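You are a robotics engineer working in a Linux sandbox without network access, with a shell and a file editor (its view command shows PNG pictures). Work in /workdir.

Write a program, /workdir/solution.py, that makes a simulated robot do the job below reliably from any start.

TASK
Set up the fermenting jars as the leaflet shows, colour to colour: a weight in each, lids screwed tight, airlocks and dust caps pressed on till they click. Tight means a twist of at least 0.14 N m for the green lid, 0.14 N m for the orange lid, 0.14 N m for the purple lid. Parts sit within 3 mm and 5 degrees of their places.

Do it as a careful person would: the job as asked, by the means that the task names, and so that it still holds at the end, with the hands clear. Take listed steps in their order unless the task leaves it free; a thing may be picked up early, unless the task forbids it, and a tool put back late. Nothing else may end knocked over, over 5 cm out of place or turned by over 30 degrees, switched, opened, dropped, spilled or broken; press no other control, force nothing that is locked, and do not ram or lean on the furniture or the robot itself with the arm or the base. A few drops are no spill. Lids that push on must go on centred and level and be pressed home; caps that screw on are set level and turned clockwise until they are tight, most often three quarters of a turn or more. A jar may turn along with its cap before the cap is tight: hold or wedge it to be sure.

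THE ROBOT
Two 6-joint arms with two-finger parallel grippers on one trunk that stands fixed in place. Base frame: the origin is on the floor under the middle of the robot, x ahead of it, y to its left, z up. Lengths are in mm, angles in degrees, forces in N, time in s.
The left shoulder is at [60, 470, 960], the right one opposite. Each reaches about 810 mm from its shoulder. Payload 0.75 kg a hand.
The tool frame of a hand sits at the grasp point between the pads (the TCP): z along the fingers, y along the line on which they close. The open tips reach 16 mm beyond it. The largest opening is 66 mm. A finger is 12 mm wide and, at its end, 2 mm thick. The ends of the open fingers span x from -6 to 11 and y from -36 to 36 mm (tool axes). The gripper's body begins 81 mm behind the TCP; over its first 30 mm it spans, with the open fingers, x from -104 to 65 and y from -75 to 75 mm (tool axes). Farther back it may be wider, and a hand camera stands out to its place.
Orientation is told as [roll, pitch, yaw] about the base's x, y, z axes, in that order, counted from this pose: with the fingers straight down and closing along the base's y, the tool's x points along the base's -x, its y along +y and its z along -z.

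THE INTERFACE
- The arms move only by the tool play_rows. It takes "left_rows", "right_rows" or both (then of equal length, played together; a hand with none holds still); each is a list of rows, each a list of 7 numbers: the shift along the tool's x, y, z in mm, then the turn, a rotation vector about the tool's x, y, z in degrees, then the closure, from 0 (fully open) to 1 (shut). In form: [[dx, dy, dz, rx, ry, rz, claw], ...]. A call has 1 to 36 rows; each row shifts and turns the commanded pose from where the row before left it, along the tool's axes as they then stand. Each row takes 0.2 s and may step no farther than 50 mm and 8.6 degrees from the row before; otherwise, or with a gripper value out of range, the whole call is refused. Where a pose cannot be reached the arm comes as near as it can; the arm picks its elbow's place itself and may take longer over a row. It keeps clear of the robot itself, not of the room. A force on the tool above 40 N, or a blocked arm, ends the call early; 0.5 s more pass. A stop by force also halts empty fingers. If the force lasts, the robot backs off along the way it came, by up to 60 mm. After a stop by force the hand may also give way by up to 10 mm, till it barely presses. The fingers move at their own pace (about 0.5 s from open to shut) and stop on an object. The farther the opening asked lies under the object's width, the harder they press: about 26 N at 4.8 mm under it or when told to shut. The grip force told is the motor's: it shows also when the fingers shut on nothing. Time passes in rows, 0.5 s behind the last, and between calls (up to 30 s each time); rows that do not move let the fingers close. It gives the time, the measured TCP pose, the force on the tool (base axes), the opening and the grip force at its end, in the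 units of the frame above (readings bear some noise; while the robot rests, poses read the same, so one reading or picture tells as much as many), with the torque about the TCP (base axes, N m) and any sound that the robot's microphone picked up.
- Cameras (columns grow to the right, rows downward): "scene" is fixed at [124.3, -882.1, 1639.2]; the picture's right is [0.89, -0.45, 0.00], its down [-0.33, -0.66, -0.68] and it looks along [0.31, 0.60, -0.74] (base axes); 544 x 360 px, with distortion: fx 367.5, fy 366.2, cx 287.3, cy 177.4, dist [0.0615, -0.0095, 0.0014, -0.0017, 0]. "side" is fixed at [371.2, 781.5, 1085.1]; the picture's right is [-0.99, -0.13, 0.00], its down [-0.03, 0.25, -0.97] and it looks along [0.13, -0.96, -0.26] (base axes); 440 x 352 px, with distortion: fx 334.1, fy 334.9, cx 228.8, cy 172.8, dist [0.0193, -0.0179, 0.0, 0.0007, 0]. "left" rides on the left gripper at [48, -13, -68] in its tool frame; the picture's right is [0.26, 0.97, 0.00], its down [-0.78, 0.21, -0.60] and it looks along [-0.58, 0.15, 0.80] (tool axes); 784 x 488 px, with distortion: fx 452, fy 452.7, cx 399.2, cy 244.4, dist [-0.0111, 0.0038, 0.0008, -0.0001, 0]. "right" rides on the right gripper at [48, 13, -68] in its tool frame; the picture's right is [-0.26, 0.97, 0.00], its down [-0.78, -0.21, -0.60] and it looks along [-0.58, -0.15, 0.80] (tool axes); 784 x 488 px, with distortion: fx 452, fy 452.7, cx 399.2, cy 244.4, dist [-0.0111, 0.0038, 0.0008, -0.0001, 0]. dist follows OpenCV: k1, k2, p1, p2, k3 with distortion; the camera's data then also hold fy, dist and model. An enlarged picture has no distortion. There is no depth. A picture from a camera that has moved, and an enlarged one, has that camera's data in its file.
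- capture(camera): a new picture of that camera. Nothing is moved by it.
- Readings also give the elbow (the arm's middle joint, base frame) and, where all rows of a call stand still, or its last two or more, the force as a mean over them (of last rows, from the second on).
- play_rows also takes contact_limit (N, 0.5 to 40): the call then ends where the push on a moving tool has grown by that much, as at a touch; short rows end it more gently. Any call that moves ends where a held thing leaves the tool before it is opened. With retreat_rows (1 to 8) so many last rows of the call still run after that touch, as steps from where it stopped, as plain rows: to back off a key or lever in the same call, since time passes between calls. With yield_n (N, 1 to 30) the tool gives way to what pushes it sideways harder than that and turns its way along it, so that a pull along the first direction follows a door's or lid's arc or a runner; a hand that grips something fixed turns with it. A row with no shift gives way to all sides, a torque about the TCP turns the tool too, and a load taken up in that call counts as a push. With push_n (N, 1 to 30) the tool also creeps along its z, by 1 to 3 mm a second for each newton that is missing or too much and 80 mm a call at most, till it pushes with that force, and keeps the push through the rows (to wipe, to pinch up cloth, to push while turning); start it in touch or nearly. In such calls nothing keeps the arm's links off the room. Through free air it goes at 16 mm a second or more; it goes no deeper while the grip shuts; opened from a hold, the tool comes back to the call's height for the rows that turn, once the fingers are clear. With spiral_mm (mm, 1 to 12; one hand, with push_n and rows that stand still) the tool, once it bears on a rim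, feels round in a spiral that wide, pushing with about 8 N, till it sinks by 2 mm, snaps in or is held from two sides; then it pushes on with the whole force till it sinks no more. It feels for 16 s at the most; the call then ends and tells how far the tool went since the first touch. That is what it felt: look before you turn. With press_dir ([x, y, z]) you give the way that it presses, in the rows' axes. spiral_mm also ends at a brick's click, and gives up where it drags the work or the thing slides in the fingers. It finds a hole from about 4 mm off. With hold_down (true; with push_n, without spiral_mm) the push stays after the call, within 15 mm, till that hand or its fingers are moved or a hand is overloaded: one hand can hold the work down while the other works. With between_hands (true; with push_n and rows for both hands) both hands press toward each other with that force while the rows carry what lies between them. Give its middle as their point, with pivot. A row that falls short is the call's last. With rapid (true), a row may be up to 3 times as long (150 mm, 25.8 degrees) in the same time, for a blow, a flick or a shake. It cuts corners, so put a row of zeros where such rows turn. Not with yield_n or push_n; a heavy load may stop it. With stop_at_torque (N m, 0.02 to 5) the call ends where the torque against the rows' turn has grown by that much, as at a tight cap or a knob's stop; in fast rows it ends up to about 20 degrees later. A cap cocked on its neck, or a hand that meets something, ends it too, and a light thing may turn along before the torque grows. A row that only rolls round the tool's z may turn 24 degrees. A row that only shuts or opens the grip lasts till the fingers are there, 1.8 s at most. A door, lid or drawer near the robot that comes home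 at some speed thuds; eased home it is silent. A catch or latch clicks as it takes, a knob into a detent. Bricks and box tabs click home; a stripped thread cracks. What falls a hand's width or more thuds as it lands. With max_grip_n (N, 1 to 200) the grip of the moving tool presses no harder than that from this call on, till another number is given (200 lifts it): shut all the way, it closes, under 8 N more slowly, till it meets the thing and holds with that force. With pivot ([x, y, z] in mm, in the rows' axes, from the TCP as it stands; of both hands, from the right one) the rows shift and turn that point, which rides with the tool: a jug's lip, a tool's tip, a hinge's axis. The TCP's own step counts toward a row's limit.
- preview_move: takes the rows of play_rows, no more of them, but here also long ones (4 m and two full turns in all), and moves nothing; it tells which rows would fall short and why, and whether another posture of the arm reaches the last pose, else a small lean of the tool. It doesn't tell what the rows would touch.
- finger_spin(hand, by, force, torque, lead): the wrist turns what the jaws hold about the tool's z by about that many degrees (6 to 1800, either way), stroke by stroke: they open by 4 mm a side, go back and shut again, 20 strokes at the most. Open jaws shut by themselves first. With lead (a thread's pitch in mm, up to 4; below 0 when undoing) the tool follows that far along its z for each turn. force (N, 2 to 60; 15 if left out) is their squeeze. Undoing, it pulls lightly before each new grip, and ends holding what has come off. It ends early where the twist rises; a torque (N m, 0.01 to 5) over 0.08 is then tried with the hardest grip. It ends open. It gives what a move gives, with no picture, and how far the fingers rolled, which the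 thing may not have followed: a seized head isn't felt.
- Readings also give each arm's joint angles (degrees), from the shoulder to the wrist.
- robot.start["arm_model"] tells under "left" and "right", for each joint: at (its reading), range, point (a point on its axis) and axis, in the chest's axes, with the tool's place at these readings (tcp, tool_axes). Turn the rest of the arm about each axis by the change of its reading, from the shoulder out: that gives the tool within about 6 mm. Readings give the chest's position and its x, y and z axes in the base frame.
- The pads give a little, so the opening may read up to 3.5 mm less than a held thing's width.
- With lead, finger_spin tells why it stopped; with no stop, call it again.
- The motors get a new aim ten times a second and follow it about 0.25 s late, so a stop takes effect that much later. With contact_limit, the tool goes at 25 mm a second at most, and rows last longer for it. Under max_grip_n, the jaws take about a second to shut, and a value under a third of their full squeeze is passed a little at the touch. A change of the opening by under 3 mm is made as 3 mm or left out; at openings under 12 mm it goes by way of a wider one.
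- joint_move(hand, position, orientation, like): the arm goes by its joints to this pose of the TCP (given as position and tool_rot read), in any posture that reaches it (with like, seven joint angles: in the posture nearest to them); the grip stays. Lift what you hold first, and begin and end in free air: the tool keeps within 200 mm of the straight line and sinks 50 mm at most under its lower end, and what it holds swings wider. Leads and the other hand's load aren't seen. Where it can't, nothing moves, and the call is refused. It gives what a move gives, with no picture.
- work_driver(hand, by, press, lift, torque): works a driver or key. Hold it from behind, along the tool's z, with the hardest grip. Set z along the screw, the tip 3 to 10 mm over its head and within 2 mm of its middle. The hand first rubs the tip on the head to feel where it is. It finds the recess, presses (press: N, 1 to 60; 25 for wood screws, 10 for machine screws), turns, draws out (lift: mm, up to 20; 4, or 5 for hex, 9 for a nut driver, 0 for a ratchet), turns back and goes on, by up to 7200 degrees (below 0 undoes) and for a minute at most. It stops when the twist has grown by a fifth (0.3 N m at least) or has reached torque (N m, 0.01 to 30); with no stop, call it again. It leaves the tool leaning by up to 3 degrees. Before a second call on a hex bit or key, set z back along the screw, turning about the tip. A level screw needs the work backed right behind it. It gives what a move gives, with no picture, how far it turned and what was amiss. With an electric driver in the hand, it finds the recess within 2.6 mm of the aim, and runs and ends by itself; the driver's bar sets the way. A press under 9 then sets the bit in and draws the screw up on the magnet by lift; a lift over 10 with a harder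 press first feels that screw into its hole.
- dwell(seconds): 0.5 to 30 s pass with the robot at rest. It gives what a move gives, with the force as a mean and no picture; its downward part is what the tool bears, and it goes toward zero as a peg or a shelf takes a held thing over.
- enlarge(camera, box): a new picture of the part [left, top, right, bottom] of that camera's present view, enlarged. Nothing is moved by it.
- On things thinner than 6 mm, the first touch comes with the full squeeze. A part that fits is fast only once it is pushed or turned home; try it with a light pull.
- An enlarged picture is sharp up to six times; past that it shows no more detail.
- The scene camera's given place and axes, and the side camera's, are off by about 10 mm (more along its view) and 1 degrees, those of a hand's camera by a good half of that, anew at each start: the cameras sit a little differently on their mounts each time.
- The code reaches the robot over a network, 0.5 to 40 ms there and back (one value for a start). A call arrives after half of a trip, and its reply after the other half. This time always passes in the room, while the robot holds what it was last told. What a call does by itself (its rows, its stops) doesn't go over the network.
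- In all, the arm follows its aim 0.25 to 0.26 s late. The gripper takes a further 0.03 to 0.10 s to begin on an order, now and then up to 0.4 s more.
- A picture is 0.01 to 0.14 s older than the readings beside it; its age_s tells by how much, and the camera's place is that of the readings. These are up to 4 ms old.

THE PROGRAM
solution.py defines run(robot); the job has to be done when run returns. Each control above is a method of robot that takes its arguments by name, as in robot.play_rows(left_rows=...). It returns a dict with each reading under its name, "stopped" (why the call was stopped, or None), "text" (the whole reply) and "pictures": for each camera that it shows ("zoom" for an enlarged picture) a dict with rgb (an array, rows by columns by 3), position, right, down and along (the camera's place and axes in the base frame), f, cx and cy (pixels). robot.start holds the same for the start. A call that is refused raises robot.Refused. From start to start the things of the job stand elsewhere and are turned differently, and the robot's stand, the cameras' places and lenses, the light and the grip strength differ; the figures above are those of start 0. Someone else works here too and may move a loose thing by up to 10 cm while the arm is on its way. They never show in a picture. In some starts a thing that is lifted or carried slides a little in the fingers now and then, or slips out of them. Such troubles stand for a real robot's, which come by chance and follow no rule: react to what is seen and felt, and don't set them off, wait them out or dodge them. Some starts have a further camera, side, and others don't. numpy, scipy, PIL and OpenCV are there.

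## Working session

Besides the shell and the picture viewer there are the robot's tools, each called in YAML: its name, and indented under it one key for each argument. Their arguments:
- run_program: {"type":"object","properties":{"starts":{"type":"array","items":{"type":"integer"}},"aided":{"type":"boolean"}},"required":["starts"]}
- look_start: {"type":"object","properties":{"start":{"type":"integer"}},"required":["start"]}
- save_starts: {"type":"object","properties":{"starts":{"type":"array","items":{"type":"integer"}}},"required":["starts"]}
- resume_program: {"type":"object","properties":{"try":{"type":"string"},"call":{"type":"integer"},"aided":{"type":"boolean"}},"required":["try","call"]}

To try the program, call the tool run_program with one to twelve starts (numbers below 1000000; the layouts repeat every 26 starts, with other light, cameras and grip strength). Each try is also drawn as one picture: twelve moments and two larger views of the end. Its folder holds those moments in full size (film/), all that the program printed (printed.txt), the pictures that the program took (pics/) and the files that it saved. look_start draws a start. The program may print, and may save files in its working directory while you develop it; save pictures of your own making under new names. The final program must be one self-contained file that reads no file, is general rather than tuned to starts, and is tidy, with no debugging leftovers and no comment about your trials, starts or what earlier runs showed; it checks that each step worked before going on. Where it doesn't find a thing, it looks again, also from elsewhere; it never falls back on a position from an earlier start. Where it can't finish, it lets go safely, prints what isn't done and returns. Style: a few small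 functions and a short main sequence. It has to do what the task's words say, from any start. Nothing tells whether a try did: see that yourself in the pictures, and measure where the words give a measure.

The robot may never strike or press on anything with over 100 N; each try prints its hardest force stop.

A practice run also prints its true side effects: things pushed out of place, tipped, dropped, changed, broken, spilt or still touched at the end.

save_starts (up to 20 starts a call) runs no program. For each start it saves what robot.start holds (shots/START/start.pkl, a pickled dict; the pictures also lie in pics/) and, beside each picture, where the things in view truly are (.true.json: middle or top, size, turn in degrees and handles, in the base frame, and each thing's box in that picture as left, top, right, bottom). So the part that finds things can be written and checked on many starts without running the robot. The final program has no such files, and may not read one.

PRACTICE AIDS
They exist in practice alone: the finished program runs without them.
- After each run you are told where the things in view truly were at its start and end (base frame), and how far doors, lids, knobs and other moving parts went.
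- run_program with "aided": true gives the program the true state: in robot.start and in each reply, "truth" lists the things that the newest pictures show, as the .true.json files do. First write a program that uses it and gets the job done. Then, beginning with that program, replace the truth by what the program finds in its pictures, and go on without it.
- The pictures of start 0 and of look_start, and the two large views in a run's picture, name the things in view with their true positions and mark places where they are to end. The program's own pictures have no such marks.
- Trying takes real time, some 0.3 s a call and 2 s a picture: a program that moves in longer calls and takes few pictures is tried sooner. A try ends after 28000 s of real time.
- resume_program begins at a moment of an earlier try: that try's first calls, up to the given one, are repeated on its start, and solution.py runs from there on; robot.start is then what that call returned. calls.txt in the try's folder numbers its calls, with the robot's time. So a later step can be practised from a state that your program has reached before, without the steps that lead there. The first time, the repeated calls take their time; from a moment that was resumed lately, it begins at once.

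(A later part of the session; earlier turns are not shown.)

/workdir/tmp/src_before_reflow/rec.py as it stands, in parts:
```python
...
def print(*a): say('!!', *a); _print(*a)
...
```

run_program:
  starts: [184,185,186,187,188,189,190,191,192,193,194,195]

```text
start 184: the program ran to its end; ended at 1356 s after 763 calls; force stops 0; side effects: none; picture: runs/034_start184/film.png
truly, at the start (base frame, mm): jar holder middle [592.0, -162.0, 755.0], turned -92.0 degrees; cabbage jar middle [546.0, 211.0, 795.0], turned -98.0 degrees; pickle weight middle [453.0, -28.0, 753.0], turned -111.0 degrees; carrot jar middle [648.0, 175.0, 795.0], turned -120.0 degrees; pickle weight middle [457.0, -145.0, 753.0], turned -63.0 degrees; beetroot jar middle [545.0, 75.0, 795.0], turned -72.0 degrees; pickle weight middle [485.0, -276.0, 753.0], turned -115.0 degrees; green lid middle [521.0, -496.0, 754.0], turned -84.0 degrees; green airlock middle [705.0, -451.0, 782.0], turned -125.0 degrees; green dust cap middle [468.0, 213.0, 749.0], turned -125.0 degrees; orange lid middle [558.0, -410.0, 754.0], turned -101.0 degrees; orange airlock middle [668.0, -504.0, 782.0], turned -125.0 degrees; orange dust cap middle [409.0, 53.0, 749.0], turned -98.0 degrees; purple lid middle [386.0, -339.0, 754.0], turned -62.0 degrees; purple airlock middle [742.0, -398.0, 782.0], turned -125.0 degrees; purple dust cap middle [342.0, 41.0, 749.0], turned -115.0 degrees
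truly, at the end (base frame, mm): jar holder middle [591.0, -153.0, 755.0], turned -93.0 degrees; cabbage jar middle [594.0, -58.0, 801.0], turned -134.0 degrees; pickle weight middle [586.0, -248.0, 841.0], turned 109.0 degrees; carrot jar middle [590.0, -153.0, 801.0], turned -145.0 degrees; pickle weight middle [589.0, -153.0, 841.0], turned 140.0 degrees; beetroot jar middle [586.0, -249.0, 801.0], turned -132.0 degrees; pickle weight middle [593.0, -59.0, 841.0], turned -95.0 degrees; green lid middle [594.0, -58.0, 857.0], turned 172.0 degrees; green airlock middle [594.0, -58.0, 893.0], turned -106.0 degrees; green dust cap middle [594.0, -58.0, 925.0], turned -152.0 degrees; orange lid middle [590.0, -153.0, 857.0], turned 60.0 degrees; orange airlock middle [590.0, -153.0, 893.0], turned -64.0 degrees; orange dust cap middle [590.0, -153.0, 925.0], turned -82.0 degrees; purple lid middle [586.0, -249.0, 857.0], turned 132.0 degrees; purple airlock middle [586.0, -249.0, 893.0], turned -90.0 degrees; purple dust cap middle [586.0, -249.0, 925.0], turned -107.0 degrees

start 185: the program ran to its end; ended at 1311 s after 726 calls; force stops 0; side effects: none; picture: runs/034_start185/film.png
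truly, at the start (base frame, mm): jar holder middle [613.0, -135.0, 755.0], turned -80.0 degrees; cabbage jar middle [548.0, 200.0, 795.0], turned -75.0 degrees; pickle weight middle [468.0, -49.0, 753.0], turned -99.0 degrees; carrot jar middle [681.0, 177.0, 795.0], turned -97.0 degrees; pickle weight middle [436.0, -133.0, 753.0], turned -83.0 degrees; beetroot jar middle [568.0, 107.0, 795.0], turned -96.0 degrees; pickle weight middle [428.0, -234.0, 753.0], turned -85.0 degrees; green lid middle [491.0, -505.0, 754.0], turned -96.0 degrees; green airlock middle [714.0, -403.0, 782.0], turned -112.0 degrees; green dust cap middle [402.0, 164.0, 749.0], turned -65.0 degrees; orange lid middle [603.0, -396.0, 754.0], turned -91.0 degrees; orange airlock middle [690.0, -464.0, 782.0], turned -112.0 degrees; orange dust cap middle [426.0, 48.0, 749.0], turned -109.0 degrees; purple lid middle [434.0, -313.0, 754.0], turned -97.0 degrees; purple airlock middle [738.0, -343.0, 782.0], turned -112.0 degrees; purple dust cap middle [483.0, 126.0, 749.0], turned -89.0 degrees
truly, at the end (base frame, mm): jar holder middle [611.0, -129.0, 755.0], turned -80.0 degrees; cabbage jar middle [592.0, -35.0, 801.0], turned -110.0 degrees; pickle weight middle [627.0, -221.0, 841.0], turned 159.0 degrees; carrot jar middle [609.0, -129.0, 801.0], turned -110.0 degrees; pickle weight middle [610.0, -129.0, 841.0], turned 169.0 degrees; beetroot jar middle [626.0, -222.0, 801.0], turned -179.0 degrees; pickle weight middle [592.0, -35.0, 841.0], turned -51.0 degrees; green lid middle [592.0, -35.0, 857.0], turned 125.0 degrees; green airlock middle [592.0, -35.0, 893.0], turned 5.0 degrees; green dust cap middle [592.0, -35.0, 925.0], turned -37.0 degrees; orange lid middle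 [609.0, -129.0, 857.0], turned 140.0 degrees; orange airlock middle [609.0, -129.0, 893.0], turned -50.0 degrees; orange dust cap middle [609.0, -129.0, 925.0], turned -51.0 degrees; purple lid middle [626.0, -222.0, 857.0], turned 104.0 degrees; purple airlock middle [626.0, -222.0, 893.0], turned -63.0 degrees; purple dust cap middle [626.0, -222.0, 925.0], turned -36.0 degrees

start 186: the program ran to its end; ended at 1290 s after 720 calls; force stops 0; side effects: none; picture: runs/034_start186/film.png
truly, at the start (base frame, mm): jar holder middle [626.0, -133.0, 755.0], turned -87.0 degrees; cabbage jar middle [611.0, 226.0, 795.0], turned -71.0 degrees; pickle weight middle [463.0, -42.0, 753.0], turned -80.0 degrees; carrot jar middle [651.0, 100.0, 795.0], turned -90.0 degrees; pickle weight middle [473.0, -149.0, 753.0], turned -76.0 degrees; beetroot jar middle [544.0, 123.0, 795.0], turned -113.0 degrees; pickle weight middle [407.0, -147.0, 753.0], turned -79.0 degrees; green lid middle [366.0, -389.0, 754.0], turned -68.0 degrees; green airlock middle [672.0, -428.0, 782.0], turned -109.0 degrees; green dust cap middle [386.0, 174.0, 749.0], turned -97.0 degrees; orange lid middle [564.0, -351.0, 754.0], turned -78.0 degrees; orange airlock middle [650.0, -490.0, 782.0], turned -109.0 degrees; orange dust cap middle [394.0, 41.0, 749.0], turned -113.0 degrees; purple lid middle [421.0, -254.0, 754.0], turned -74.0 degrees; purple airlock middle [693.0, -367.0, 782.0], turned -109.0 degrees; purple dust cap middle [450.0, 163.0, 749.0], turned -95.0 degrees
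truly, at the end (base frame, mm): jar holder middle [625.0, -124.0, 755.0], turned -87.0 degrees; cabbage jar middle [620.0, -29.0, 801.0], turned -146.0 degrees; pickle weight middle [628.0, -219.0, 841.0], turned 114.0 degrees; carrot jar middle [624.0, -123.0, 801.0], turned -122.0 degrees; pickle weight middle [618.0, -28.0, 841.0], turned -100.0 degrees; beetroot jar middle [628.0, -220.0, 801.0], turned -166.0 degrees; pickle weight middle [624.0, -123.0, 841.0], turned -73.0 degrees; green lid middle [620.0, -29.0, 857.0], turned 123.0 degrees; green airlock middle [620.0, -29.0, 893.0], turned -111.0 degrees; green dust cap middle [620.0, -29.0, 925.0], turned -86.0 degrees; orange lid middle [624.0, -123.0, 857.0], turned 145.0 degrees; orange airlock middle [624.0, -123.0, 893.0], turned -55.0 degrees; orange dust cap middle [624.0, -123.0, 925.0], turned -59.0 degrees; purple lid middle [628.0, -220.0, 857.0], turned 76.0 degrees; purple airlock middle [628.0, -220.0, 893.0], turned -70.0 degrees; purple dust cap middle [628.0, -220.0, 925.0], turned -40.0 degrees

start 187: the program ran to its end; ended at 1227 s after 676 calls; force stops 0; side effects: none; picture: runs/034_start187/film.png
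truly, at the start (base frame, mm): jar holder middle [574.0, -119.0, 755.0], turned -86.0 degrees; cabbage jar middle [558.0, 228.0, 795.0], turned -82.0 degrees; pickle weight middle [424.0, -56.0, 753.0], turned -64.0 degrees; carrot jar middle [674.0, 181.0, 795.0], turned -62.0 degrees; pickle weight middle [455.0, -141.0, 753.0], turned -108.0 degrees; beetroot jar middle [559.0, 105.0, 795.0], turned -101.0 degrees; pickle weight middle [456.0, -248.0, 753.0], turned -83.0 degrees; green lid middle [392.0, -442.0, 754.0], turned -128.0 degrees; green airlock middle [699.0, -461.0, 782.0], turned -52.0 degrees; green dust cap middle [355.0, 121.0, 749.0], turned -128.0 degrees; orange lid middle [558.0, -410.0, 754.0], turned -74.0 degrees; orange airlock middle [739.0, -512.0, 782.0], turned -52.0 degrees; orange dust cap middle [396.0, 45.0, 749.0], turned -63.0 degrees; purple lid middle [442.0, -334.0, 754.0], turned -94.0 degrees; purple airlock middle [659.0, -409.0, 782.0], turned -52.0 degrees; purple dust cap middle [480.0, 124.0, 749.0], turned -108.0 degrees
truly, at the end (base frame, mm): jar holder middle [575.0, -115.0, 755.0], turned -86.0 degrees; cabbage jar middle [567.0, -20.0, 801.0], turned -150.0 degrees; pickle weight middle [581.0, -210.0, 841.0], turned 147.0 degrees; carrot jar middle [574.0, -115.0, 801.0], turned -67.0 degrees; pickle weight middle [574.0, -115.0, 841.0], turned 126.0 degrees; beetroot jar middle [581.0, -211.0, 801.0], turned 166.0 degrees; pickle weight middle [567.0, -19.0, 841.0], turned -74.0 degrees; green lid middle [567.0, -20.0, 857.0], turned 52.0 degrees; green airlock middle [567.0, -20.0, 893.0], turned 59.0 degrees; green dust cap middle [567.0, -20.0, 925.0], turned -136.0 degrees; orange lid middle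 [574.0, -115.0, 857.0], turned 157.0 degrees; orange airlock middle [574.0, -115.0, 893.0], turned 7.0 degrees; orange dust cap middle [574.0, -115.0, 925.0], turned 62.0 degrees; purple lid middle [581.0, -211.0, 857.0], turned 56.0 degrees; purple airlock middle [581.0, -211.0, 893.0], turned -12.0 degrees; purple dust cap middle [581.0, -211.0, 925.0], turned -89.0 degrees

start 188: the program ran to its end; ended at 1271 s after 686 calls; force stops 0; side effects: none; picture: runs/034_start188/film.png
truly, at the start (base frame, mm): jar holder middle [631.0, -133.0, 755.0], turned -75.0 degrees; cabbage jar middle [683.0, 229.0, 795.0], turned -107.0 degrees; pickle weight middle [476.0, -60.0, 753.0], turned -81.0 degrees; carrot jar middle [572.0, 193.0, 795.0], turned -74.0 degrees; pickle weight middle [466.0, -154.0, 753.0], turned -88.0 degrees; beetroot jar middle [669.0, 103.0, 795.0], turned -71.0 degrees; pickle weight middle [469.0, -261.0, 753.0], turned -88.0 degrees; green lid middle [384.0, -423.0, 754.0], turned -88.0 degrees; green airlock middle [762.0, -439.0, 782.0], turned -111.0 degrees; green dust cap middle [350.0, 170.0, 749.0], turned -71.0 degrees; orange lid middle [564.0, -375.0, 754.0], turned -110.0 degrees; orange airlock middle [739.0, -500.0, 782.0], turned -111.0 degrees; orange dust cap middle [364.0, 4.0, 749.0], turned -94.0 degrees; purple lid middle [348.0, -249.0, 754.0], turned -70.0 degrees; purple airlock middle [785.0, -378.0, 782.0], turned -111.0 degrees; purple dust cap middle [392.0, 73.0, 749.0], turned -120.0 degrees
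truly, at the end (base frame, mm): jar holder middle [631.0, -133.0, 755.0], turned -75.0 degrees; cabbage jar middle [605.0, -41.0, 801.0], turned -168.0 degrees; pickle weight middle [630.0, -133.0, 841.0], turned -85.0 degrees; carrot jar middle [630.0, -133.0, 801.0], turned -79.0 degrees; pickle weight middle [655.0, -228.0, 841.0], turned -101.0 degrees; beetroot jar middle [656.0, -225.0, 801.0], turned -123.0 degrees; pickle weight middle [603.0, -41.0, 841.0], turned -64.0 degrees; green lid middle [605.0, -41.0, 857.0], turned 136.0 degrees; green airlock middle [605.0, -41.0, 893.0], turned -41.0 degrees; green dust cap middle [605.0, -41.0, 925.0], turned -26.0 degrees; orange lid middle [630.0, -133.0, 857.0], turned 119.0 degrees; orange airlock middle [630.0, -133.0, 893.0], turned -44.0 degrees; orange dust cap middle [630.0, -133.0, 925.0], turned -24.0 degrees; purple lid middle [656.0, -225.0, 857.0], turned 117.0 degrees; purple airlock middle [656.0, -225.0, 893.0], turned -79.0 degrees; purple dust cap middle [656.0, -225.0, 925.0], turned -60.0 degrees

start 189: the program ran to its end; ended at 1281 s after 697 calls; force stops 0; side effects: none; picture: runs/034_start189/film.png
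truly, at the start (base frame, mm): jar holder middle [570.0, -121.0, 755.0], turned -96.0 degrees; cabbage jar middle [583.0, 240.0, 795.0], turned -97.0 degrees; pickle weight middle [445.0, -23.0, 753.0], turned -122.0 degrees; carrot jar middle [602.0, 158.0, 795.0], turned -87.0 degrees; pickle weight middle [421.0, -137.0, 753.0], turned -104.0 degrees; beetroot jar middle [563.0, 79.0, 795.0], turned -90.0 degrees; pickle weight middle [446.0, -243.0, 753.0], turned -61.0 degrees; green lid middle [402.0, -453.0, 754.0], turned -83.0 degrees; green airlock middle [773.0, -323.0, 782.0], turned -73.0 degrees; green dust cap middle [403.0, 201.0, 749.0], turned -78.0 degrees; orange lid middle [631.0, -355.0, 754.0], turned -94.0 degrees; orange airlock middle [792.0, -385.0, 782.0], turned -73.0 degrees; orange dust cap middle [379.0, -14.0, 749.0], turned -94.0 degrees; purple lid middle [405.0, -352.0, 754.0], turned -67.0 degrees; purple airlock middle [754.0, -261.0, 782.0], turned -73.0 degrees; purple dust cap middle [432.0, 110.0, 749.0], turned -71.0 degrees
truly, at the end (base frame, mm): jar holder middle [569.0, -114.0, 755.0], turned -96.0 degrees; cabbage jar middle [577.0, -18.0, 801.0], turned -164.0 degrees; pickle weight middle [558.0, -208.0, 841.0], turned 73.0 degrees; carrot jar middle [568.0, -114.0, 801.0], turned 130.0 degrees; pickle weight middle [568.0, -113.0, 841.0], turned 103.0 degrees; beetroot jar middle [559.0, -208.0, 801.0], turned -165.0 degrees; pickle weight middle [577.0, -18.0, 841.0], turned -139.0 degrees; green lid middle [577.0, -18.0, 857.0], turned 112.0 degrees; green airlock middle [577.0, -18.0, 893.0], turned -52.0 degrees; green dust cap middle [577.0, -18.0, 925.0], turned -82.0 degrees; orange lid middle [568.0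, -114.0, 857.0], turned 89.0 degrees; orange airlock middle [568.0, -114.0, 893.0], turned -51.0 degrees; orange dust cap middle [568.0, -114.0, 925.0], turned -34.0 degrees; purple lid middle [559.0, -208.0, 857.0], turned 120.0 degrees; purple airlock middle [559.0, -208.0, 893.0], turned -82.0 degrees; purple dust cap middle [559.0, -208.0, 925.0], turned -26.0 degrees

start 190: the program ran to its end; ended at 1261 s after 678 calls; force stops 0; side effects: none; picture: runs/034_start190/film.png
truly, at the start (base frame, mm): jar holder middle [566.0, -145.0, 755.0], turned -89.0 degrees; cabbage jar middle [691.0, 223.0, 795.0], turned -91.0 degrees; pickle weight middle [465.0, -33.0, 753.0], turned -95.0 degrees; carrot jar middle [603.0, 180.0, 795.0], turned -58.0 degrees; pickle weight middle [461.0, -110.0, 753.0], turned -88.0 degrees; beetroot jar middle [605.0, 83.0, 795.0], turned -91.0 degrees; pickle weight middle [470.0, -197.0, 753.0], turned -74.0 degrees; green lid middle [405.0, -455.0, 754.0], turned -67.0 degrees; green airlock middle [757.0, -300.0, 782.0], turned -108.0 degrees; green dust cap middle [429.0, 202.0, 749.0], turned -65.0 degrees; orange lid middle [614.0, -346.0, 754.0], turned -90.0 degrees; orange airlock middle [737.0, -362.0, 782.0], turned -108.0 degrees; orange dust cap middle [348.0, -66.0, 749.0], turned -123.0 degrees; purple lid middle [357.0, -254.0, 754.0], turned -104.0 degrees; purple airlock middle [776.0, -238.0, 782.0], turned -108.0 degrees; purple dust cap middle [512.0, 147.0, 749.0], turned -80.0 degrees
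truly, at the end (base frame, mm): jar holder middle [566.0, -136.0, 755.0], turned -89.0 degrees; cabbage jar middle [564.0, -39.0, 801.0], turned 174.0 degrees; pickle weight middle [567.0, -230.0, 841.0], turned -111.0 degrees; carrot jar middle [566.0, -137.0, 801.0], turned -152.0 degrees; pickle weight middle [567.0, -137.0, 841.0], turned 101.0 degrees; beetroot jar middle [566.0, -230.0, 801.0], turned -158.0 degrees; pickle weight middle [564.0, -39.0, 841.0], turned -89.0 degrees; green lid middle [564.0, -39.0, 857.0], turned 112.0 degrees; green airlock middle [564.0, -39.0, 893.0], turned -53.0 degrees; green dust cap middle [564.0, -39.0, 925.0], turned -53.0 degrees; orange lid middle [566.0, -137.0, 857.0], turned 69.0 degrees; orange airlock middle [566.0, -137.0, 893.0], turned -60.0 degrees; orange dust cap middle [566.0, -137.0, 925.0], turned -91.0 degrees; purple lid middle [566.0, -230.0, 857.0], turned 75.0 degrees; purple airlock middle [566.0, -230.0, 893.0], turned -88.0 degrees; purple dust cap middle [566.0, -230.0, 925.0], turned -43.0 degrees

start 191: the program ran to its end; ended at 1190 s after 652 calls; force stops 0; side effects: none; picture: runs/034_start191/film.png
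truly, at the start (base frame, mm): jar holder middle [601.0, -60.0, 755.0], turned -92.0 degrees; cabbage jar middle [661.0, 334.0, 795.0], turned -67.0 degrees; pickle weight middle [454.0, 42.0, 753.0], turned -78.0 degrees; carrot jar middle [682.0, 194.0, 795.0], turned -86.0 degrees; pickle weight middle [457.0, -43.0, 753.0], turned -62.0 degrees; beetroot jar middle [579.0, 213.0, 795.0], turned -93.0 degrees; pickle weight middle [463.0, -117.0, 753.0], turned -119.0 degrees; green lid middle [544.0, -351.0, 754.0], turned -82.0 degrees; green airlock middle [771.0, -272.0, 782.0], turned -74.0 degrees; green dust cap middle [474.0, 331.0, 749.0], turned -60.0 degrees; orange lid middle [579.0, -263.0, 754.0], turned -83.0 degrees; orange airlock middle [789.0, -334.0, 782.0], turned -74.0 degrees; orange dust cap middle [427.0, 120.0, 749.0], turned -97.0 degrees; purple lid middle [401.0, -222.0, 754.0], turned -60.0 degrees; purple airlock middle [753.0, -209.0, 782.0], turned -74.0 degrees; purple dust cap middle [475.0, 180.0, 749.0], turned -86.0 degrees
truly, at the end (base frame, mm): jar holder middle [602.0, -54.0, 755.0], turned -93.0 degrees; cabbage jar middle [605.0, 41.0, 801.0], turned -167.0 degrees; pickle weight middle [596.0, -150.0, 841.0], turned -135.0 degrees; carrot jar middle [601.0, -55.0, 801.0], turned -161.0 degrees; pickle weight middle [604.0, 40.0, 841.0], turned 172.0 degrees; beetroot jar middle [596.0, -150.0, 801.0], turned -130.0 degrees; pickle weight middle [600.0, -55.0, 841.0], turned -126.0 degrees; green lid middle [605.0, 41.0, 857.0], turned 126.0 degrees; green airlock middle [605.0, 41.0, 893.0], turned -55.0 degrees; green dust cap middle [605.0, 41.0, 925.0], turned -130.0 degrees; orange lid middle [601.0,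 -55.0, 857.0], turned 96.0 degrees; orange airlock middle [601.0, -55.0, 893.0], turned -55.0 degrees; orange dust cap middle [601.0, -55.0, 925.0], turned -107.0 degrees; purple lid middle [596.0, -150.0, 857.0], turned 150.0 degrees; purple airlock middle [596.0, -150.0, 893.0], turned -75.0 degrees; purple dust cap middle [596.0, -150.0, 925.0], turned -69.0 degrees

start 192: the program ran to its end; ended at 1358 s after 733 calls; force stops 0; side effects: none; picture: runs/034_start192/film.png
truly, at the start (base frame, mm): jar holder middle [627.0, -66.0, 755.0], turned -92.0 degrees; cabbage jar middle [625.0, 319.0, 795.0], turned -86.0 degrees; pickle weight middle [465.0, 52.0, 753.0], turned -72.0 degrees; carrot jar middle [659.0, 177.0, 795.0], turned -117.0 degrees; pickle weight middle [468.0, -58.0, 753.0], turned -69.0 degrees; beetroot jar middle [567.0, 181.0, 795.0], turned -85.0 degrees; pickle weight middle [416.0, -132.0, 753.0], turned -99.0 degrees; green lid middle [445.0, -338.0, 754.0], turned -73.0 degrees; green airlock middle [772.0, -332.0, 782.0], turned -110.0 degrees; green dust cap middle [340.0, 197.0, 749.0], turned -74.0 degrees; orange lid middle [594.0, -292.0, 754.0], turned -71.0 degrees; orange airlock middle [749.0, -393.0, 782.0], turned -110.0 degrees; orange dust cap middle [478.0, 126.0, 749.0], turned -75.0 degrees; purple lid middle [494.0, -242.0, 754.0], turned -108.0 degrees; purple airlock middle [794.0, -271.0, 782.0], turned -110.0 degrees; purple dust cap middle [497.0, 260.0, 749.0], turned -97.0 degrees
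truly, at the end (base frame, mm): jar holder middle [627.0, -62.0, 755.0], turned -92.0 degrees; cabbage jar middle [630.0, 32.0, 801.0], turned 173.0 degrees; pickle weight middle [622.0, -156.0, 841.0], turned -179.0 degrees; carrot jar middle [626.0, -63.0, 801.0], turned -168.0 degrees; pickle weight middle [626.0, -63.0, 841.0], turned -179.0 degrees; beetroot jar middle [622.0, -157.0, 801.0], turned -108.0 degrees; pickle weight middle [630.0, 33.0, 841.0], turned 136.0 degrees; green lid middle [630.0, 32.0, 857.0], turned 115.0 degrees; green airlock middle [630.0, 32.0, 893.0], turned -56.0 degrees; green dust cap middle [630.0, 32.0, 925.0], turned -48.0 degrees; orange lid middle [626.0, -63.0, 857.0], turned 126.0 degrees; orange airlock middle [626.0, -63.0, 893.0], turned -66.0 degrees; orange dust cap middle [626.0, -63.0, 925.0], turned -100.0 degrees; purple lid middle [622.0, -157.0, 857.0], turned 69.0 degrees; purple airlock middle [622.0, -157.0, 893.0], turned -123.0 degrees; purple dust cap middle [622.0, -157.0, 925.0], turned -159.0 degrees
fit_one: the holder has been moved

start 193: the program ran to its end; ended at 1298 s after 699 calls; force stops 0; side effects: none; picture: runs/034_start193/film.png
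truly, at the start (base frame, mm): jar holder middle [634.0, -170.0, 755.0], turned -83.0 degrees; cabbage jar middle [572.0, 218.0, 795.0], turned -107.0 degrees; pickle weight middle [422.0, -81.0, 753.0], turned -92.0 degrees; carrot jar middle [650.0, 92.0, 795.0], turned -79.0 degrees; pickle weight middle [490.0, -101.0, 753.0], turned -116.0 degrees; beetroot jar middle [538.0, 86.0, 795.0], turned -91.0 degrees; pickle weight middle [464.0, -199.0, 753.0], turned -58.0 degrees; green lid middle [509.0, -502.0, 754.0], turned -55.0 degrees; green airlock middle [771.0, -425.0, 782.0], turned -78.0 degrees; green dust cap middle [410.0, 185.0, 749.0], turned -100.0 degrees; orange lid middle [588.0, -398.0, 754.0], turned -113.0 degrees; orange airlock middle [784.0, -488.0, 782.0], turned -78.0 degrees; orange dust cap middle [424.0, -13.0, 749.0], turned -96.0 degrees; purple lid middle [508.0, -287.0, 754.0], turned -118.0 degrees; purple airlock middle [757.0, -361.0, 782.0], turned -78.0 degrees; purple dust cap middle [377.0, 55.0, 749.0], turned -126.0 degrees
truly, at the end (base frame, mm): jar holder middle [635.0, -166.0, 755.0], turned -83.0 degrees; cabbage jar middle [622.0, -70.0, 801.0], turned -129.0 degrees; pickle weight middle [646.0, -261.0, 841.0], turned -132.0 degrees; carrot jar middle [634.0, -166.0, 801.0], turned -132.0 degrees; pickle weight middle [622.0, -69.0, 841.0], turned -130.0 degrees; beetroot jar middle [646.0, -261.0, 801.0], turned -170.0 degrees; pickle weight middle [634.0, -166.0, 841.0], turned -157.0 degrees; green lid middle [622.0, -70.0, 857.0], turned 139.0 degrees; green airlock middle [622.0, -70.0, 893.0], turned -51.0 degrees; green dust cap middle [622.0, -70.0, 925.0], turned -78.0 degrees; orange lid middle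 [634.0, -166.0, 857.0], turned 86.0 degrees; orange airlock middle [634.0, -166.0, 893.0], turned -32.0 degrees; orange dust cap middle [634.0, -166.0, 925.0], turned -8.0 degrees; purple lid middle [646.0, -261.0, 857.0], turned 54.0 degrees; purple airlock middle [646.0, -261.0, 893.0], turned -56.0 degrees; purple dust cap middle [646.0, -261.0, 925.0], turned -142.0 degrees

start 194: the program ran to its end; ended at 1214 s after 666 calls; force stops 0; side effects: none; picture: runs/034_start194/film.png
truly, at the start (base frame, mm): jar holder middle [587.0, -74.0, 755.0], turned -89.0 degrees; cabbage jar middle [548.0, 317.0, 795.0], turned -97.0 degrees; pickle weight middle [474.0, 34.0, 753.0], turned -112.0 degrees; carrot jar middle [684.0, 148.0, 795.0], turned -73.0 degrees; pickle weight middle [467.0, -37.0, 753.0], turned -90.0 degrees; beetroot jar middle [563.0, 155.0, 795.0], turned -99.0 degrees; pickle weight middle [496.0, -106.0, 753.0], turned -105.0 degrees; green lid middle [484.0, -400.0, 754.0], turned -87.0 degrees; green airlock middle [739.0, -333.0, 782.0], turned -98.0 degrees; green dust cap middle [382.0, 179.0, 749.0], turned -117.0 degrees; orange lid middle [630.0, -310.0, 754.0], turned -71.0 degrees; orange airlock middle [730.0, -397.0, 782.0], turned -98.0 degrees; orange dust cap middle [489.0, 163.0, 749.0], turned -86.0 degrees; purple lid middle [523.0, -281.0, 754.0], turned -62.0 degrees; purple airlock middle [748.0, -268.0, 782.0], turned -98.0 degrees; purple dust cap middle [458.0, 222.0, 749.0], turned -76.0 degrees
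truly, at the end (base frame, mm): jar holder middle [587.0, -66.0, 755.0], turned -89.0 degrees; cabbage jar middle [584.0, 28.0, 801.0], turned 137.0 degrees; pickle weight middle [585.0, -65.0, 841.0], turned 107.0 degrees; carrot jar middle [585.0, -66.0, 801.0], turned -117.0 degrees; pickle weight middle [586.0, -161.0, 841.0], turned -110.0 degrees; beetroot jar middle [587.0, -161.0, 801.0], turned -178.0 degrees; pickle weight middle [584.0, 27.0, 841.0], turned -115.0 degrees; green lid middle [584.0, 28.0, 857.0], turned 98.0 degrees; green airlock middle [584.0, 28.0, 893.0], turned -41.0 degrees; green dust cap middle [584.0, 28.0, 925.0], turned -87.0 degrees; orange lid middle [585.0, -66.0, 857.0], turned 135.0 degrees; orange airlock middle [585.0, -66.0, 893.0], turned -59.0 degrees; orange dust cap middle [585.0, -66.0, 925.0], turned -109.0 degrees; purple lid middle [587.0, -161.0, 857.0], turned 124.0 degrees; purple airlock middle [587.0, -161.0, 893.0], turned -49.0 degrees; purple dust cap middle [587.0, -161.0, 925.0], turned -67.0 degrees

start 195: the program ran to its end; ended at 1353 s after 727 calls; force stops 0; side effects: none; picture: runs/034_start195/film.png
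truly, at the start (base frame, mm): jar holder middle [625.0, -124.0, 755.0], turned -99.0 degrees; cabbage jar middle [674.0, 231.0, 795.0], turned -97.0 degrees; pickle weight middle [472.0, -70.0, 753.0], turned -90.0 degrees; carrot jar middle [566.0, 188.0, 795.0], turned -116.0 degrees; pickle weight middle [497.0, -164.0, 753.0], turned -104.0 degrees; beetroot jar middle [585.0, 99.0, 795.0], turned -94.0 degrees; pickle weight middle [419.0, -240.0, 753.0], turned -96.0 degrees; green lid middle [506.0, -497.0, 754.0], turned -66.0 degrees; green airlock middle [684.0, -410.0, 782.0], turned -67.0 degrees; green dust cap middle [357.0, 114.0, 749.0], turned -75.0 degrees; orange lid middle [561.0, -397.0, 754.0], turned -97.0 degrees; orange airlock middle [709.0, -470.0, 782.0], turned -67.0 degrees; orange dust cap middle [394.0, 11.0, 749.0], turned -109.0 degrees; purple lid middle [339.0, -253.0, 754.0], turned -72.0 degrees; purple airlock middle [659.0, -350.0, 782.0], turned -67.0 degrees; purple dust cap middle [445.0, 102.0, 749.0], turned -80.0 degrees
truly, at the end (base frame, mm): jar holder middle [366.0, -75.0, 755.0], turned -90.0 degrees; cabbage jar middle [369.0, 65.0, 800.0], turned 177.0 degrees; pickle weight middle [365.0, -167.0, 841.0], turned -110.0 degrees; carrot jar middle [367.0, -76.0, 801.0], turned -156.0 degrees; pickle weight middle [366.0, -75.0, 841.0], turned -105.0 degrees; beetroot jar middle [365.0, -169.0, 801.0], turned 156.0 degrees; pickle weight middle [371.0, 107.0, 795.0], turned 1.0 degrees; green lid middle [371.0, 121.0, 800.0], turned 177.0 degrees; green airlock middle [208.0, 21.0, 756.0], turned 170.0 degrees; green dust cap middle [357.0, 114.0, 749.0], turned -75.0 degrees; orange lid middle [367.0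, -76.0, 857.0], turned 116.0 degrees; orange airlock middle [710.0, -470.0, 782.0], turned -67.0 degrees; orange dust cap middle [475.0, 11.0, 749.0], turned -103.0 degrees; purple lid middle [365.0, -169.0, 857.0], turned 96.0 degrees; purple airlock middle [660.0, -350.0, 782.0], turned -67.0 degrees; purple dust cap middle [445.0, 102.0, 749.0], turned -80.0 degrees
fit_one: the green airlock didn't click
fit_one: the fingers don't hold the green airlock as they should
fit_one: the fingers don't hold the green airlock as they should
fit_one: the fingers don't hold the green airlock as they should
fit_one: the fingers don't hold the green airlock as they should
fit_one: the fingers don't hold the green airlock as they should
Not done: green airlock, orange airlock, purple airlock, purple dust cap, orange dust cap, green dust cap, holder back in its place
```

View /workdir/runs/034_start195/film.png

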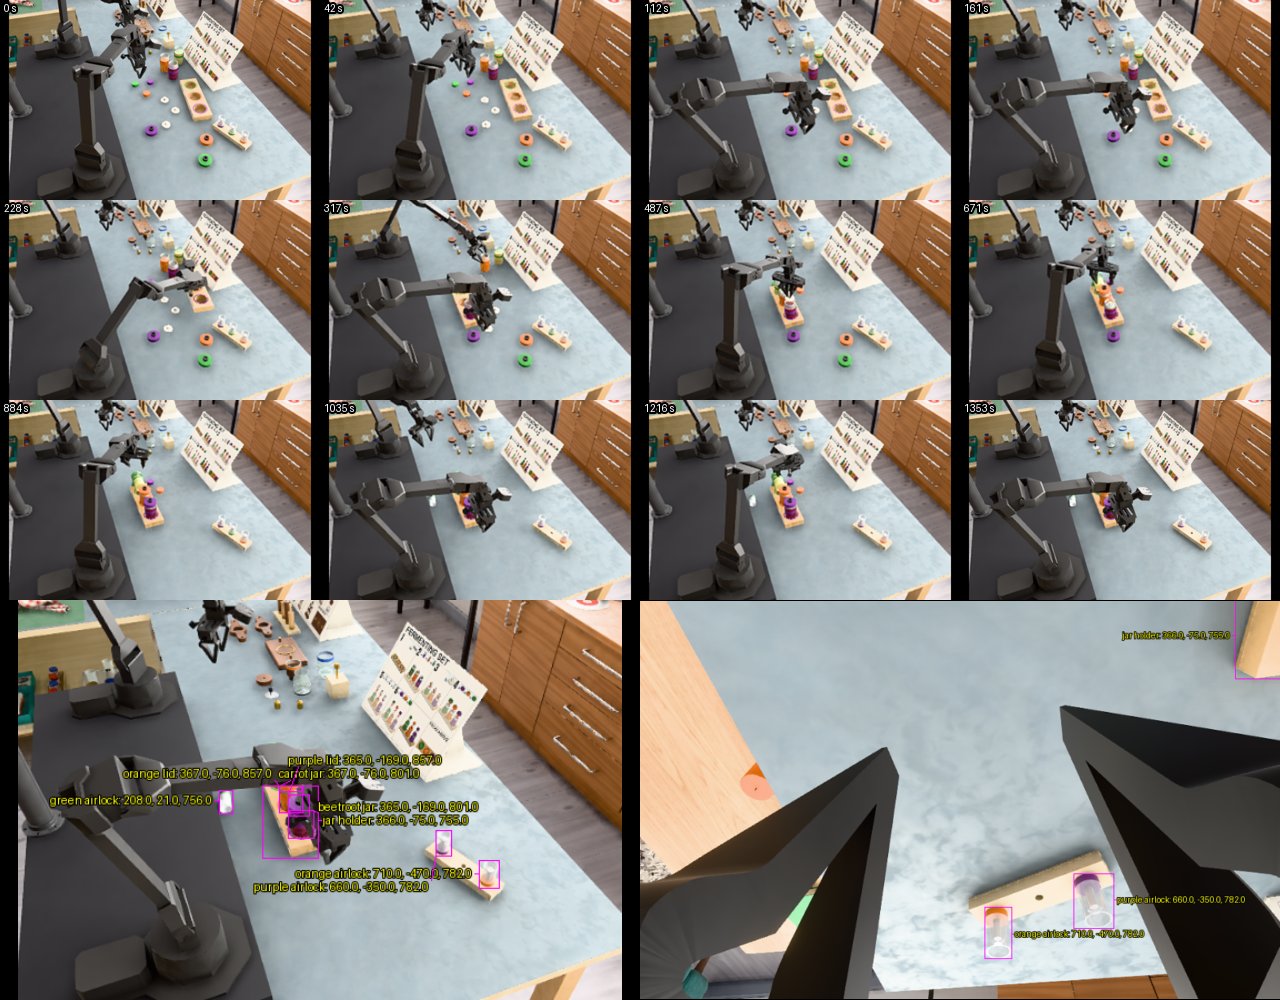

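```bash
cd /workdir; ls runs/034_start195 runs/034_start195/film; ls runs/034_start195/pics | wc -l; ls runs/034_start195/pics | tail -120 | grep png | tr '\n' ' '; sed -n 480,600p runs/034_start195/calls.txt | awk '{printf "%s:%s:%s ", $1,$2,substr($4,1,1)}'
```

```text
runs/034_start195:
calls.txt
film
film.png
pics
printed.txt
solution.py

runs/034_start195/film:
00_0s.png
01_42s.png
02_112s.png
03_161s.png
04_228s.png
05_317s.png
06_487s.png
07_671s.png
08_884s.png
09_1035s.png
10_1216s.png
11_1353s.png
262
466_right.png 469_right.png 475_right.png 527_right.png 531_right.png 534_right.png 537_right.png 540_right.png 543_right.png 549_right.png 570_left.png 573_left.png 578_right.png 581_right.png 586_right.png 589_right.png 592_right.png 595_right.png 598_right.png 601_right.png 613_left.png 617_left.png 622_right.png 625_right.png 629_right.png 632_right.png 635_right.png 638_right.png 641_right.png 645_right.png 657_left.png 660_left.png 665_right.png 668_right.png 672_right.png 676_right.png 679_right.png 682_right.png 685_right.png 688_right.png 700_left.png 703_left.png 708_right.png 712_right.png 716_right.png 719_right.png 722_right.png 725_right.png 728_right.png 731_right.png 743_left.png 746_left.png 752_right.png 755_right.png 759_right.png 762_right.png 765_right.png 768_right.png 771_right.png 774_right.png 480:884.0:p 481:884.8:j 482:884.8:c 483:886.3:p 484:887.1:j 485:887.1:c 486:890.5:p 487:891.3:j 488:891.3:c 489:897.1:p 490:897.9:j 491:897.9:c 492:904.6:p 493:905.4:j 494:905.4:c 495:908.2:p 496:909.5:p 497:911.9:p 498:919.6:p 499:920.3:j 500:920.3:c 501:921.9:p 502:923.0:p 503:924.8:p 504:925.9:p 505:927.0:p 506:928.1:p 507:929.2:p 508:930.4:p 509:931.5:p 510:932.9:p 511:933.8:p 512:935.1:p 513:937.5:p 514:939.4:p 515:940.1:j 516:945.5:p 517:946.2:j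 518:949.0:p 519:949.7:j 520:949.8:c 521:953.0:p 522:953.8:j 523:953.8:c 524:956.8:p 525:957.5:j 526:964.1:p 527:964.9:j 528:964.9:c 529:972.1:p 530:972.9:j 531:972.9:c 532:980.9:p 533:982.2:p 534:983.0:j 535:983.0:c 536:989.2:p 537:990.0:j 538:990.0:c 539:993.5:p 540:994.2:j 541:994.2:c 542:996.2:p 543:997.0:j 544:997.0:c 545:1001.1:p 546:1001.8:j 547:1001.9:c 548:1008.4:p 549:1009.1:j 550:1009.1:c 551:1012.6:p 552:1013.3:j 553:1016.1:p 554:1017.6:p 555:1019.1:p 556:1021.0:p 557:1021.8:j 558:1027.2:p 559:1027.9:j 560:1030.7:p 561:1031.4:j 562:1031.4:c 563:1034.7:p 564:1035.5:j 565:1035.5:c 566:1038.3:p 567:1039.0:j 568:1045.6:p 569:1046.4:j 570:1046.4:c 571:1053.6:p 572:1054.3:j 573:1054.4:c 574:1062.5:p 575:1063.8:p 576:1064.5:j 577:1064.5:c 578:1070.4:p 579:1071.1:j 580:1071.1:c 581:1074.6:p 582:1075.3:j 583:1075.3:c 584:1077.4:p 585:1078.1:j 586:1078.1:c 587:1082.3:p 588:1083.1:j 589:1083.1:c 590:1089.7:p 591:1090.5:j 592:1090.5:c 593:1094.0:p 594:1094.7:j 595:1097.5:p 596:1098.8:p 597:1100.3:p 598:1102.2:p 599:1103.0:j 600:1108.4:p 
```

```bash
cd /workdir; ls runs/034_start195/pics | grep png | tr '\n' ' ' | cut -c1-1500; echo; grep capture runs/034_start195/calls.txt | awk '{printf "%s:%s ", $1,$2}' | cut -c1-1400; echo; cat runs/034_start195/pics/475_right.json | head -c 700
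```

```text
000_left.png 000_right.png 000_scene.png 000_side.png 006_right.png 010_right.png 014_right.png 018_right.png 021_right.png 025_right.png 028_right.png 032_right.png 039_left.png 042_left.png 046_left.png 049_left.png 053_left.png 056_left.png 060_left.png 063_left.png 069_right.png 076_right.png 087_right.png 095_right.png 108_left.png 115_left.png 128_right.png 134_left.png 137_left.png 143_right.png 161_right.png 167_left.png 172_left.png 182_left.png 192_left.png 195_left.png 198_left.png 207_left.png 216_left.png 219_left.png 222_left.png 231_left.png 239_left.png 245_right.png 248_right.png 255_right.png 264_right.png 265_right.png 275_right.png 278_right.png 281_right.png 289_right.png 296_right.png 297_right.png 305_right.png 308_right.png 311_right.png 319_right.png 326_right.png 327_right.png 330_right.png 333_right.png 340_right.png 391_right.png 394_right.png 397_right.png 401_right.png 404_right.png 407_right.png 413_right.png 463_right.png 466_right.png 469_right.png 475_right.png 527_right.png 531_right.png 534_right.png 537_right.png 540_right.png 543_right.png 549_right.png 570_left.png 573_left.png 578_right.png 581_right.png 586_right.png 589_right.png 592_right.png 595_right.png 598_right.png 601_right.png 613_left.png 617_left.png 622_right.png 625_right.png 629_right.png 632_right.png 635_right.png 638_right.png 641_right.png 645_right.png 657_left.png 660_left.png 665_right.png 668_right.png 672_right.png 676_right.png 679_right.png 682_right.png 685_ri

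5:8.4 8:15.4 11:21.7 14:28.1 17:32.2 20:36.2 23:39.6 26:42.6 31:53.1 34:57.3 37:60.6 40:64.0 43:67.4 46:71.4 49:74.6 52:78.6 57:118.0 63:126.2 72:136.8 79:146.9 90:167.3 96:176.6 107:195.0 112:202.6 115:206.7 120:216.8 136:247.1 141:261.9 145:275.1 154:292.1 163:303.9 166:306.5 169:311.4 177:325.9 185:337.0 188:341.2 191:346.2 199:360.5 207:371.6 212:383.1 215:389.9 221:402.6 230:414.0 231:414.1 240:425.0 243:429.8 246:434.4 253:445.7 260:455.0 261:455.1 268:463.8 271:467.9 274:474.6 281:487.9 288:497.1 289:497.2 292:504.3 295:511.9 301:526.3 349:621.4 352:626.3 355:630.5 358:637.2 361:643.0 364:649.2 370:662.3 417:755.9 420:761.8 423:766.5 429:777.4 479:877.1 482:884.8 485:887.1 488:891.3 491:897.9 494:905.4 500:920.3 520:949.8 523:953.8 528:964.9 531:972.9 535:983.0 538:990.0 541:994.2 544:997.0 547:1001.9 550:1009.1 562:1031.4 565:1035.5 570:1046.4 573:1054.4 577:1064.5 580:1071.1 583:1075.3 586:1078.1 589:1083.1 592:1090.5 604:1112.6 607:1116.6 612:1127.7 615:1135.7 619:1145.9 622:1152.8 625:1157.1 628:1159.8 631:1164.8 634:1172.0 646:1194.1 649:1198.1 654:1209.2 657:1217.2 661:1227.4 664:1234.0 667:1238.2 670:1240.9 673:1245.9 676:1253.2 688:1275.3 691:1279.3 696:1290.4 699:1298.4 703:1308.6 706:1315.5 709:1319.7 712:1322.5 715:1327.5 718:1334.7 

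{"position": [319.4, -192.2, 963.5], "right": [-0.4641, 0.8851, 0.0337], "down": [0.7217, 0.3558, 0.5938], "along": [0.5136, 0.2998, -0.8039], "f": 452.0, "cx": 399.2, "cy": 244.4, "fy": 452.7, "dist": [-0.0111, 0.0038, 0.0008, -0.0001, 0], "model": "radial", "age_s": 0.048}
```

```bash
cd /workdir; python3 - <<'EOF'
import cv2,numpy as np
ims=[]
for n in (327,330,340,391,394,397,401,404,413):
    im=cv2.resize(cv2.imread(f'runs/034_start195/pics/{n}_right.png'),(470,293),interpolation=cv2.INTER_AREA); cv2.putText(im,str(n),(5,20),0,0.7,(0,255,255),2); ims.append(im)
cv2.imwrite('tmp/s.png',np.vstack([np.hstack(ims[i:i+3]) for i in (0,3,6)]))
EOF
sed -n 292,352p runs/034_start195/calls.txt | awk '{printf "%s:%s:%s ", $1,$2,substr($4,1,1)}'; echo; sed -n 370,418p runs/034_start195/calls.txt | awk '{printf "%s:%s:%s ", $1,$2,substr($4,1,1)}'
```

```text
292:504.3:c 293:511.1:p 294:511.9:j 295:511.9:c 296:514.3:p 297:515.7:p 298:518.2:p 299:525.6:p 300:526.3:j 301:526.3:c 302:527.8:p 303:529.7:p 304:531.1:p 305:532.0:p 306:533.3:p 307:535.3:p 308:543.1:p 309:544.5:p 310:545.2:j 311:547.5:p 312:548.7:p 313:550.0:p 314:551.7:p 315:553.5:p 316:555.2:p 317:556.9:p 318:558.7:p 319:560.4:p 320:562.1:p 321:563.9:p 322:565.6:p 323:567.3:p 324:569.0:p 325:570.0:p 326:571.3:p 327:573.2:p 328:581.2:p 329:589.0:p 330:590.8:p 331:591.5:j 332:594.1:p 333:595.4:p 334:597.1:p 335:598.9:p 336:600.6:p 337:602.4:p 338:604.2:p 339:605.9:p 340:607.6:p 341:608.8:p 342:612.5:p 343:613.6:p 344:616.5:p 345:617.2:j 346:618.1:p 347:619.5:p 348:621.4:p 349:621.4:c 350:625.5:p 351:626.3:j 352:626.3:c 
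370:662.3:c 371:663.7:p 372:665.7:p 373:667.0:p 374:668.0:p 375:669.3:p 376:671.2:p 377:679.0:p 378:680.4:p 379:681.1:j 380:683.5:p 381:684.8:p 382:686.5:p 383:688.2:p 384:690.0:p 385:691.7:p 386:693.4:p 387:695.1:p 388:696.9:p 389:698.6:p 390:700.4:p 391:702.1:p 392:703.8:p 393:704.7:p 394:705.9:p 395:707.8:p 396:715.8:p 397:723.5:p 398:725.2:p 399:726.0:j 400:728.6:p 401:729.9:p 402:731.6:p 403:733.4:p 404:735.1:p 405:736.8:p 406:738.5:p 407:740.3:p 408:742.0:p 409:743.1:p 410:747.3:p 411:748.4:p 412:751.0:p 413:751.7:j 414:752.6:p 415:754.0:p 416:755.9:p 417:755.9:c 418:761.1:p 
```

View /workdir/tmp/s.png

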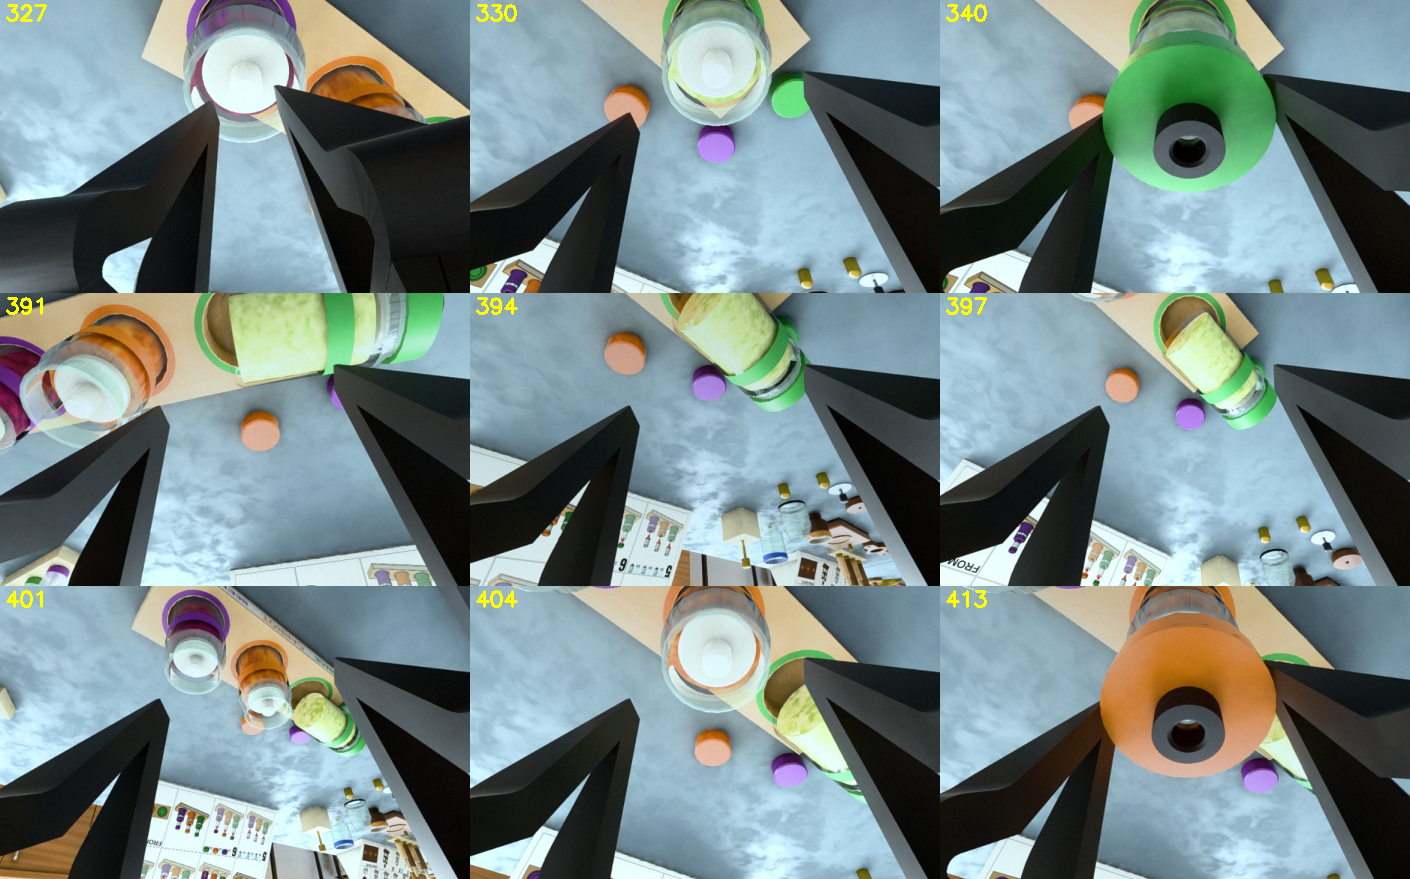

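```bash
cd /workdir; cat > tmp/probe_tail.py <<'EOF'

np.set_printoptions(precision=1, suppress=True, linewidth=200)
def show(tag, r):
    T = {t['name']: t for t in r.get('truth') or []}
    print(tag, 't', r['time'], 'p', r['right_position'], r['right_tool_rot'], 'F', r['right_contact_force'], 'M', r['right_moment'], 'gap', r['right_finger_gap'], r['right_grasp_force'], r['stopped'] if 'stopped' in r else '', r.get('heard'),
          [(n[:9], T[n]['centre'], T[n]['tilt']) for n in ('cabbage jar', 'green lid') if n in T])
def run(robot):
    show('start', robot.start); print(robot.start.get('text', '')[-400:])
    for c in ('right', 'scene', 'side'):
        with suppress(Exception):
            show(c, {**robot.start, **robot.capture(camera=c)})
    r = robot.dwell(seconds=0.5); show('dwell', r)
    for n in range(10):
        r = robot.play_rows(right_rows=[[0, 0, -4, 0, 0, 0, 0]]); show(f'up{n}', r)
EOF
cat src/a_geometry.py tmp/probe_tail.py > solution.py; python3 -m py_compile solution.py
```

```text
(no output)
```

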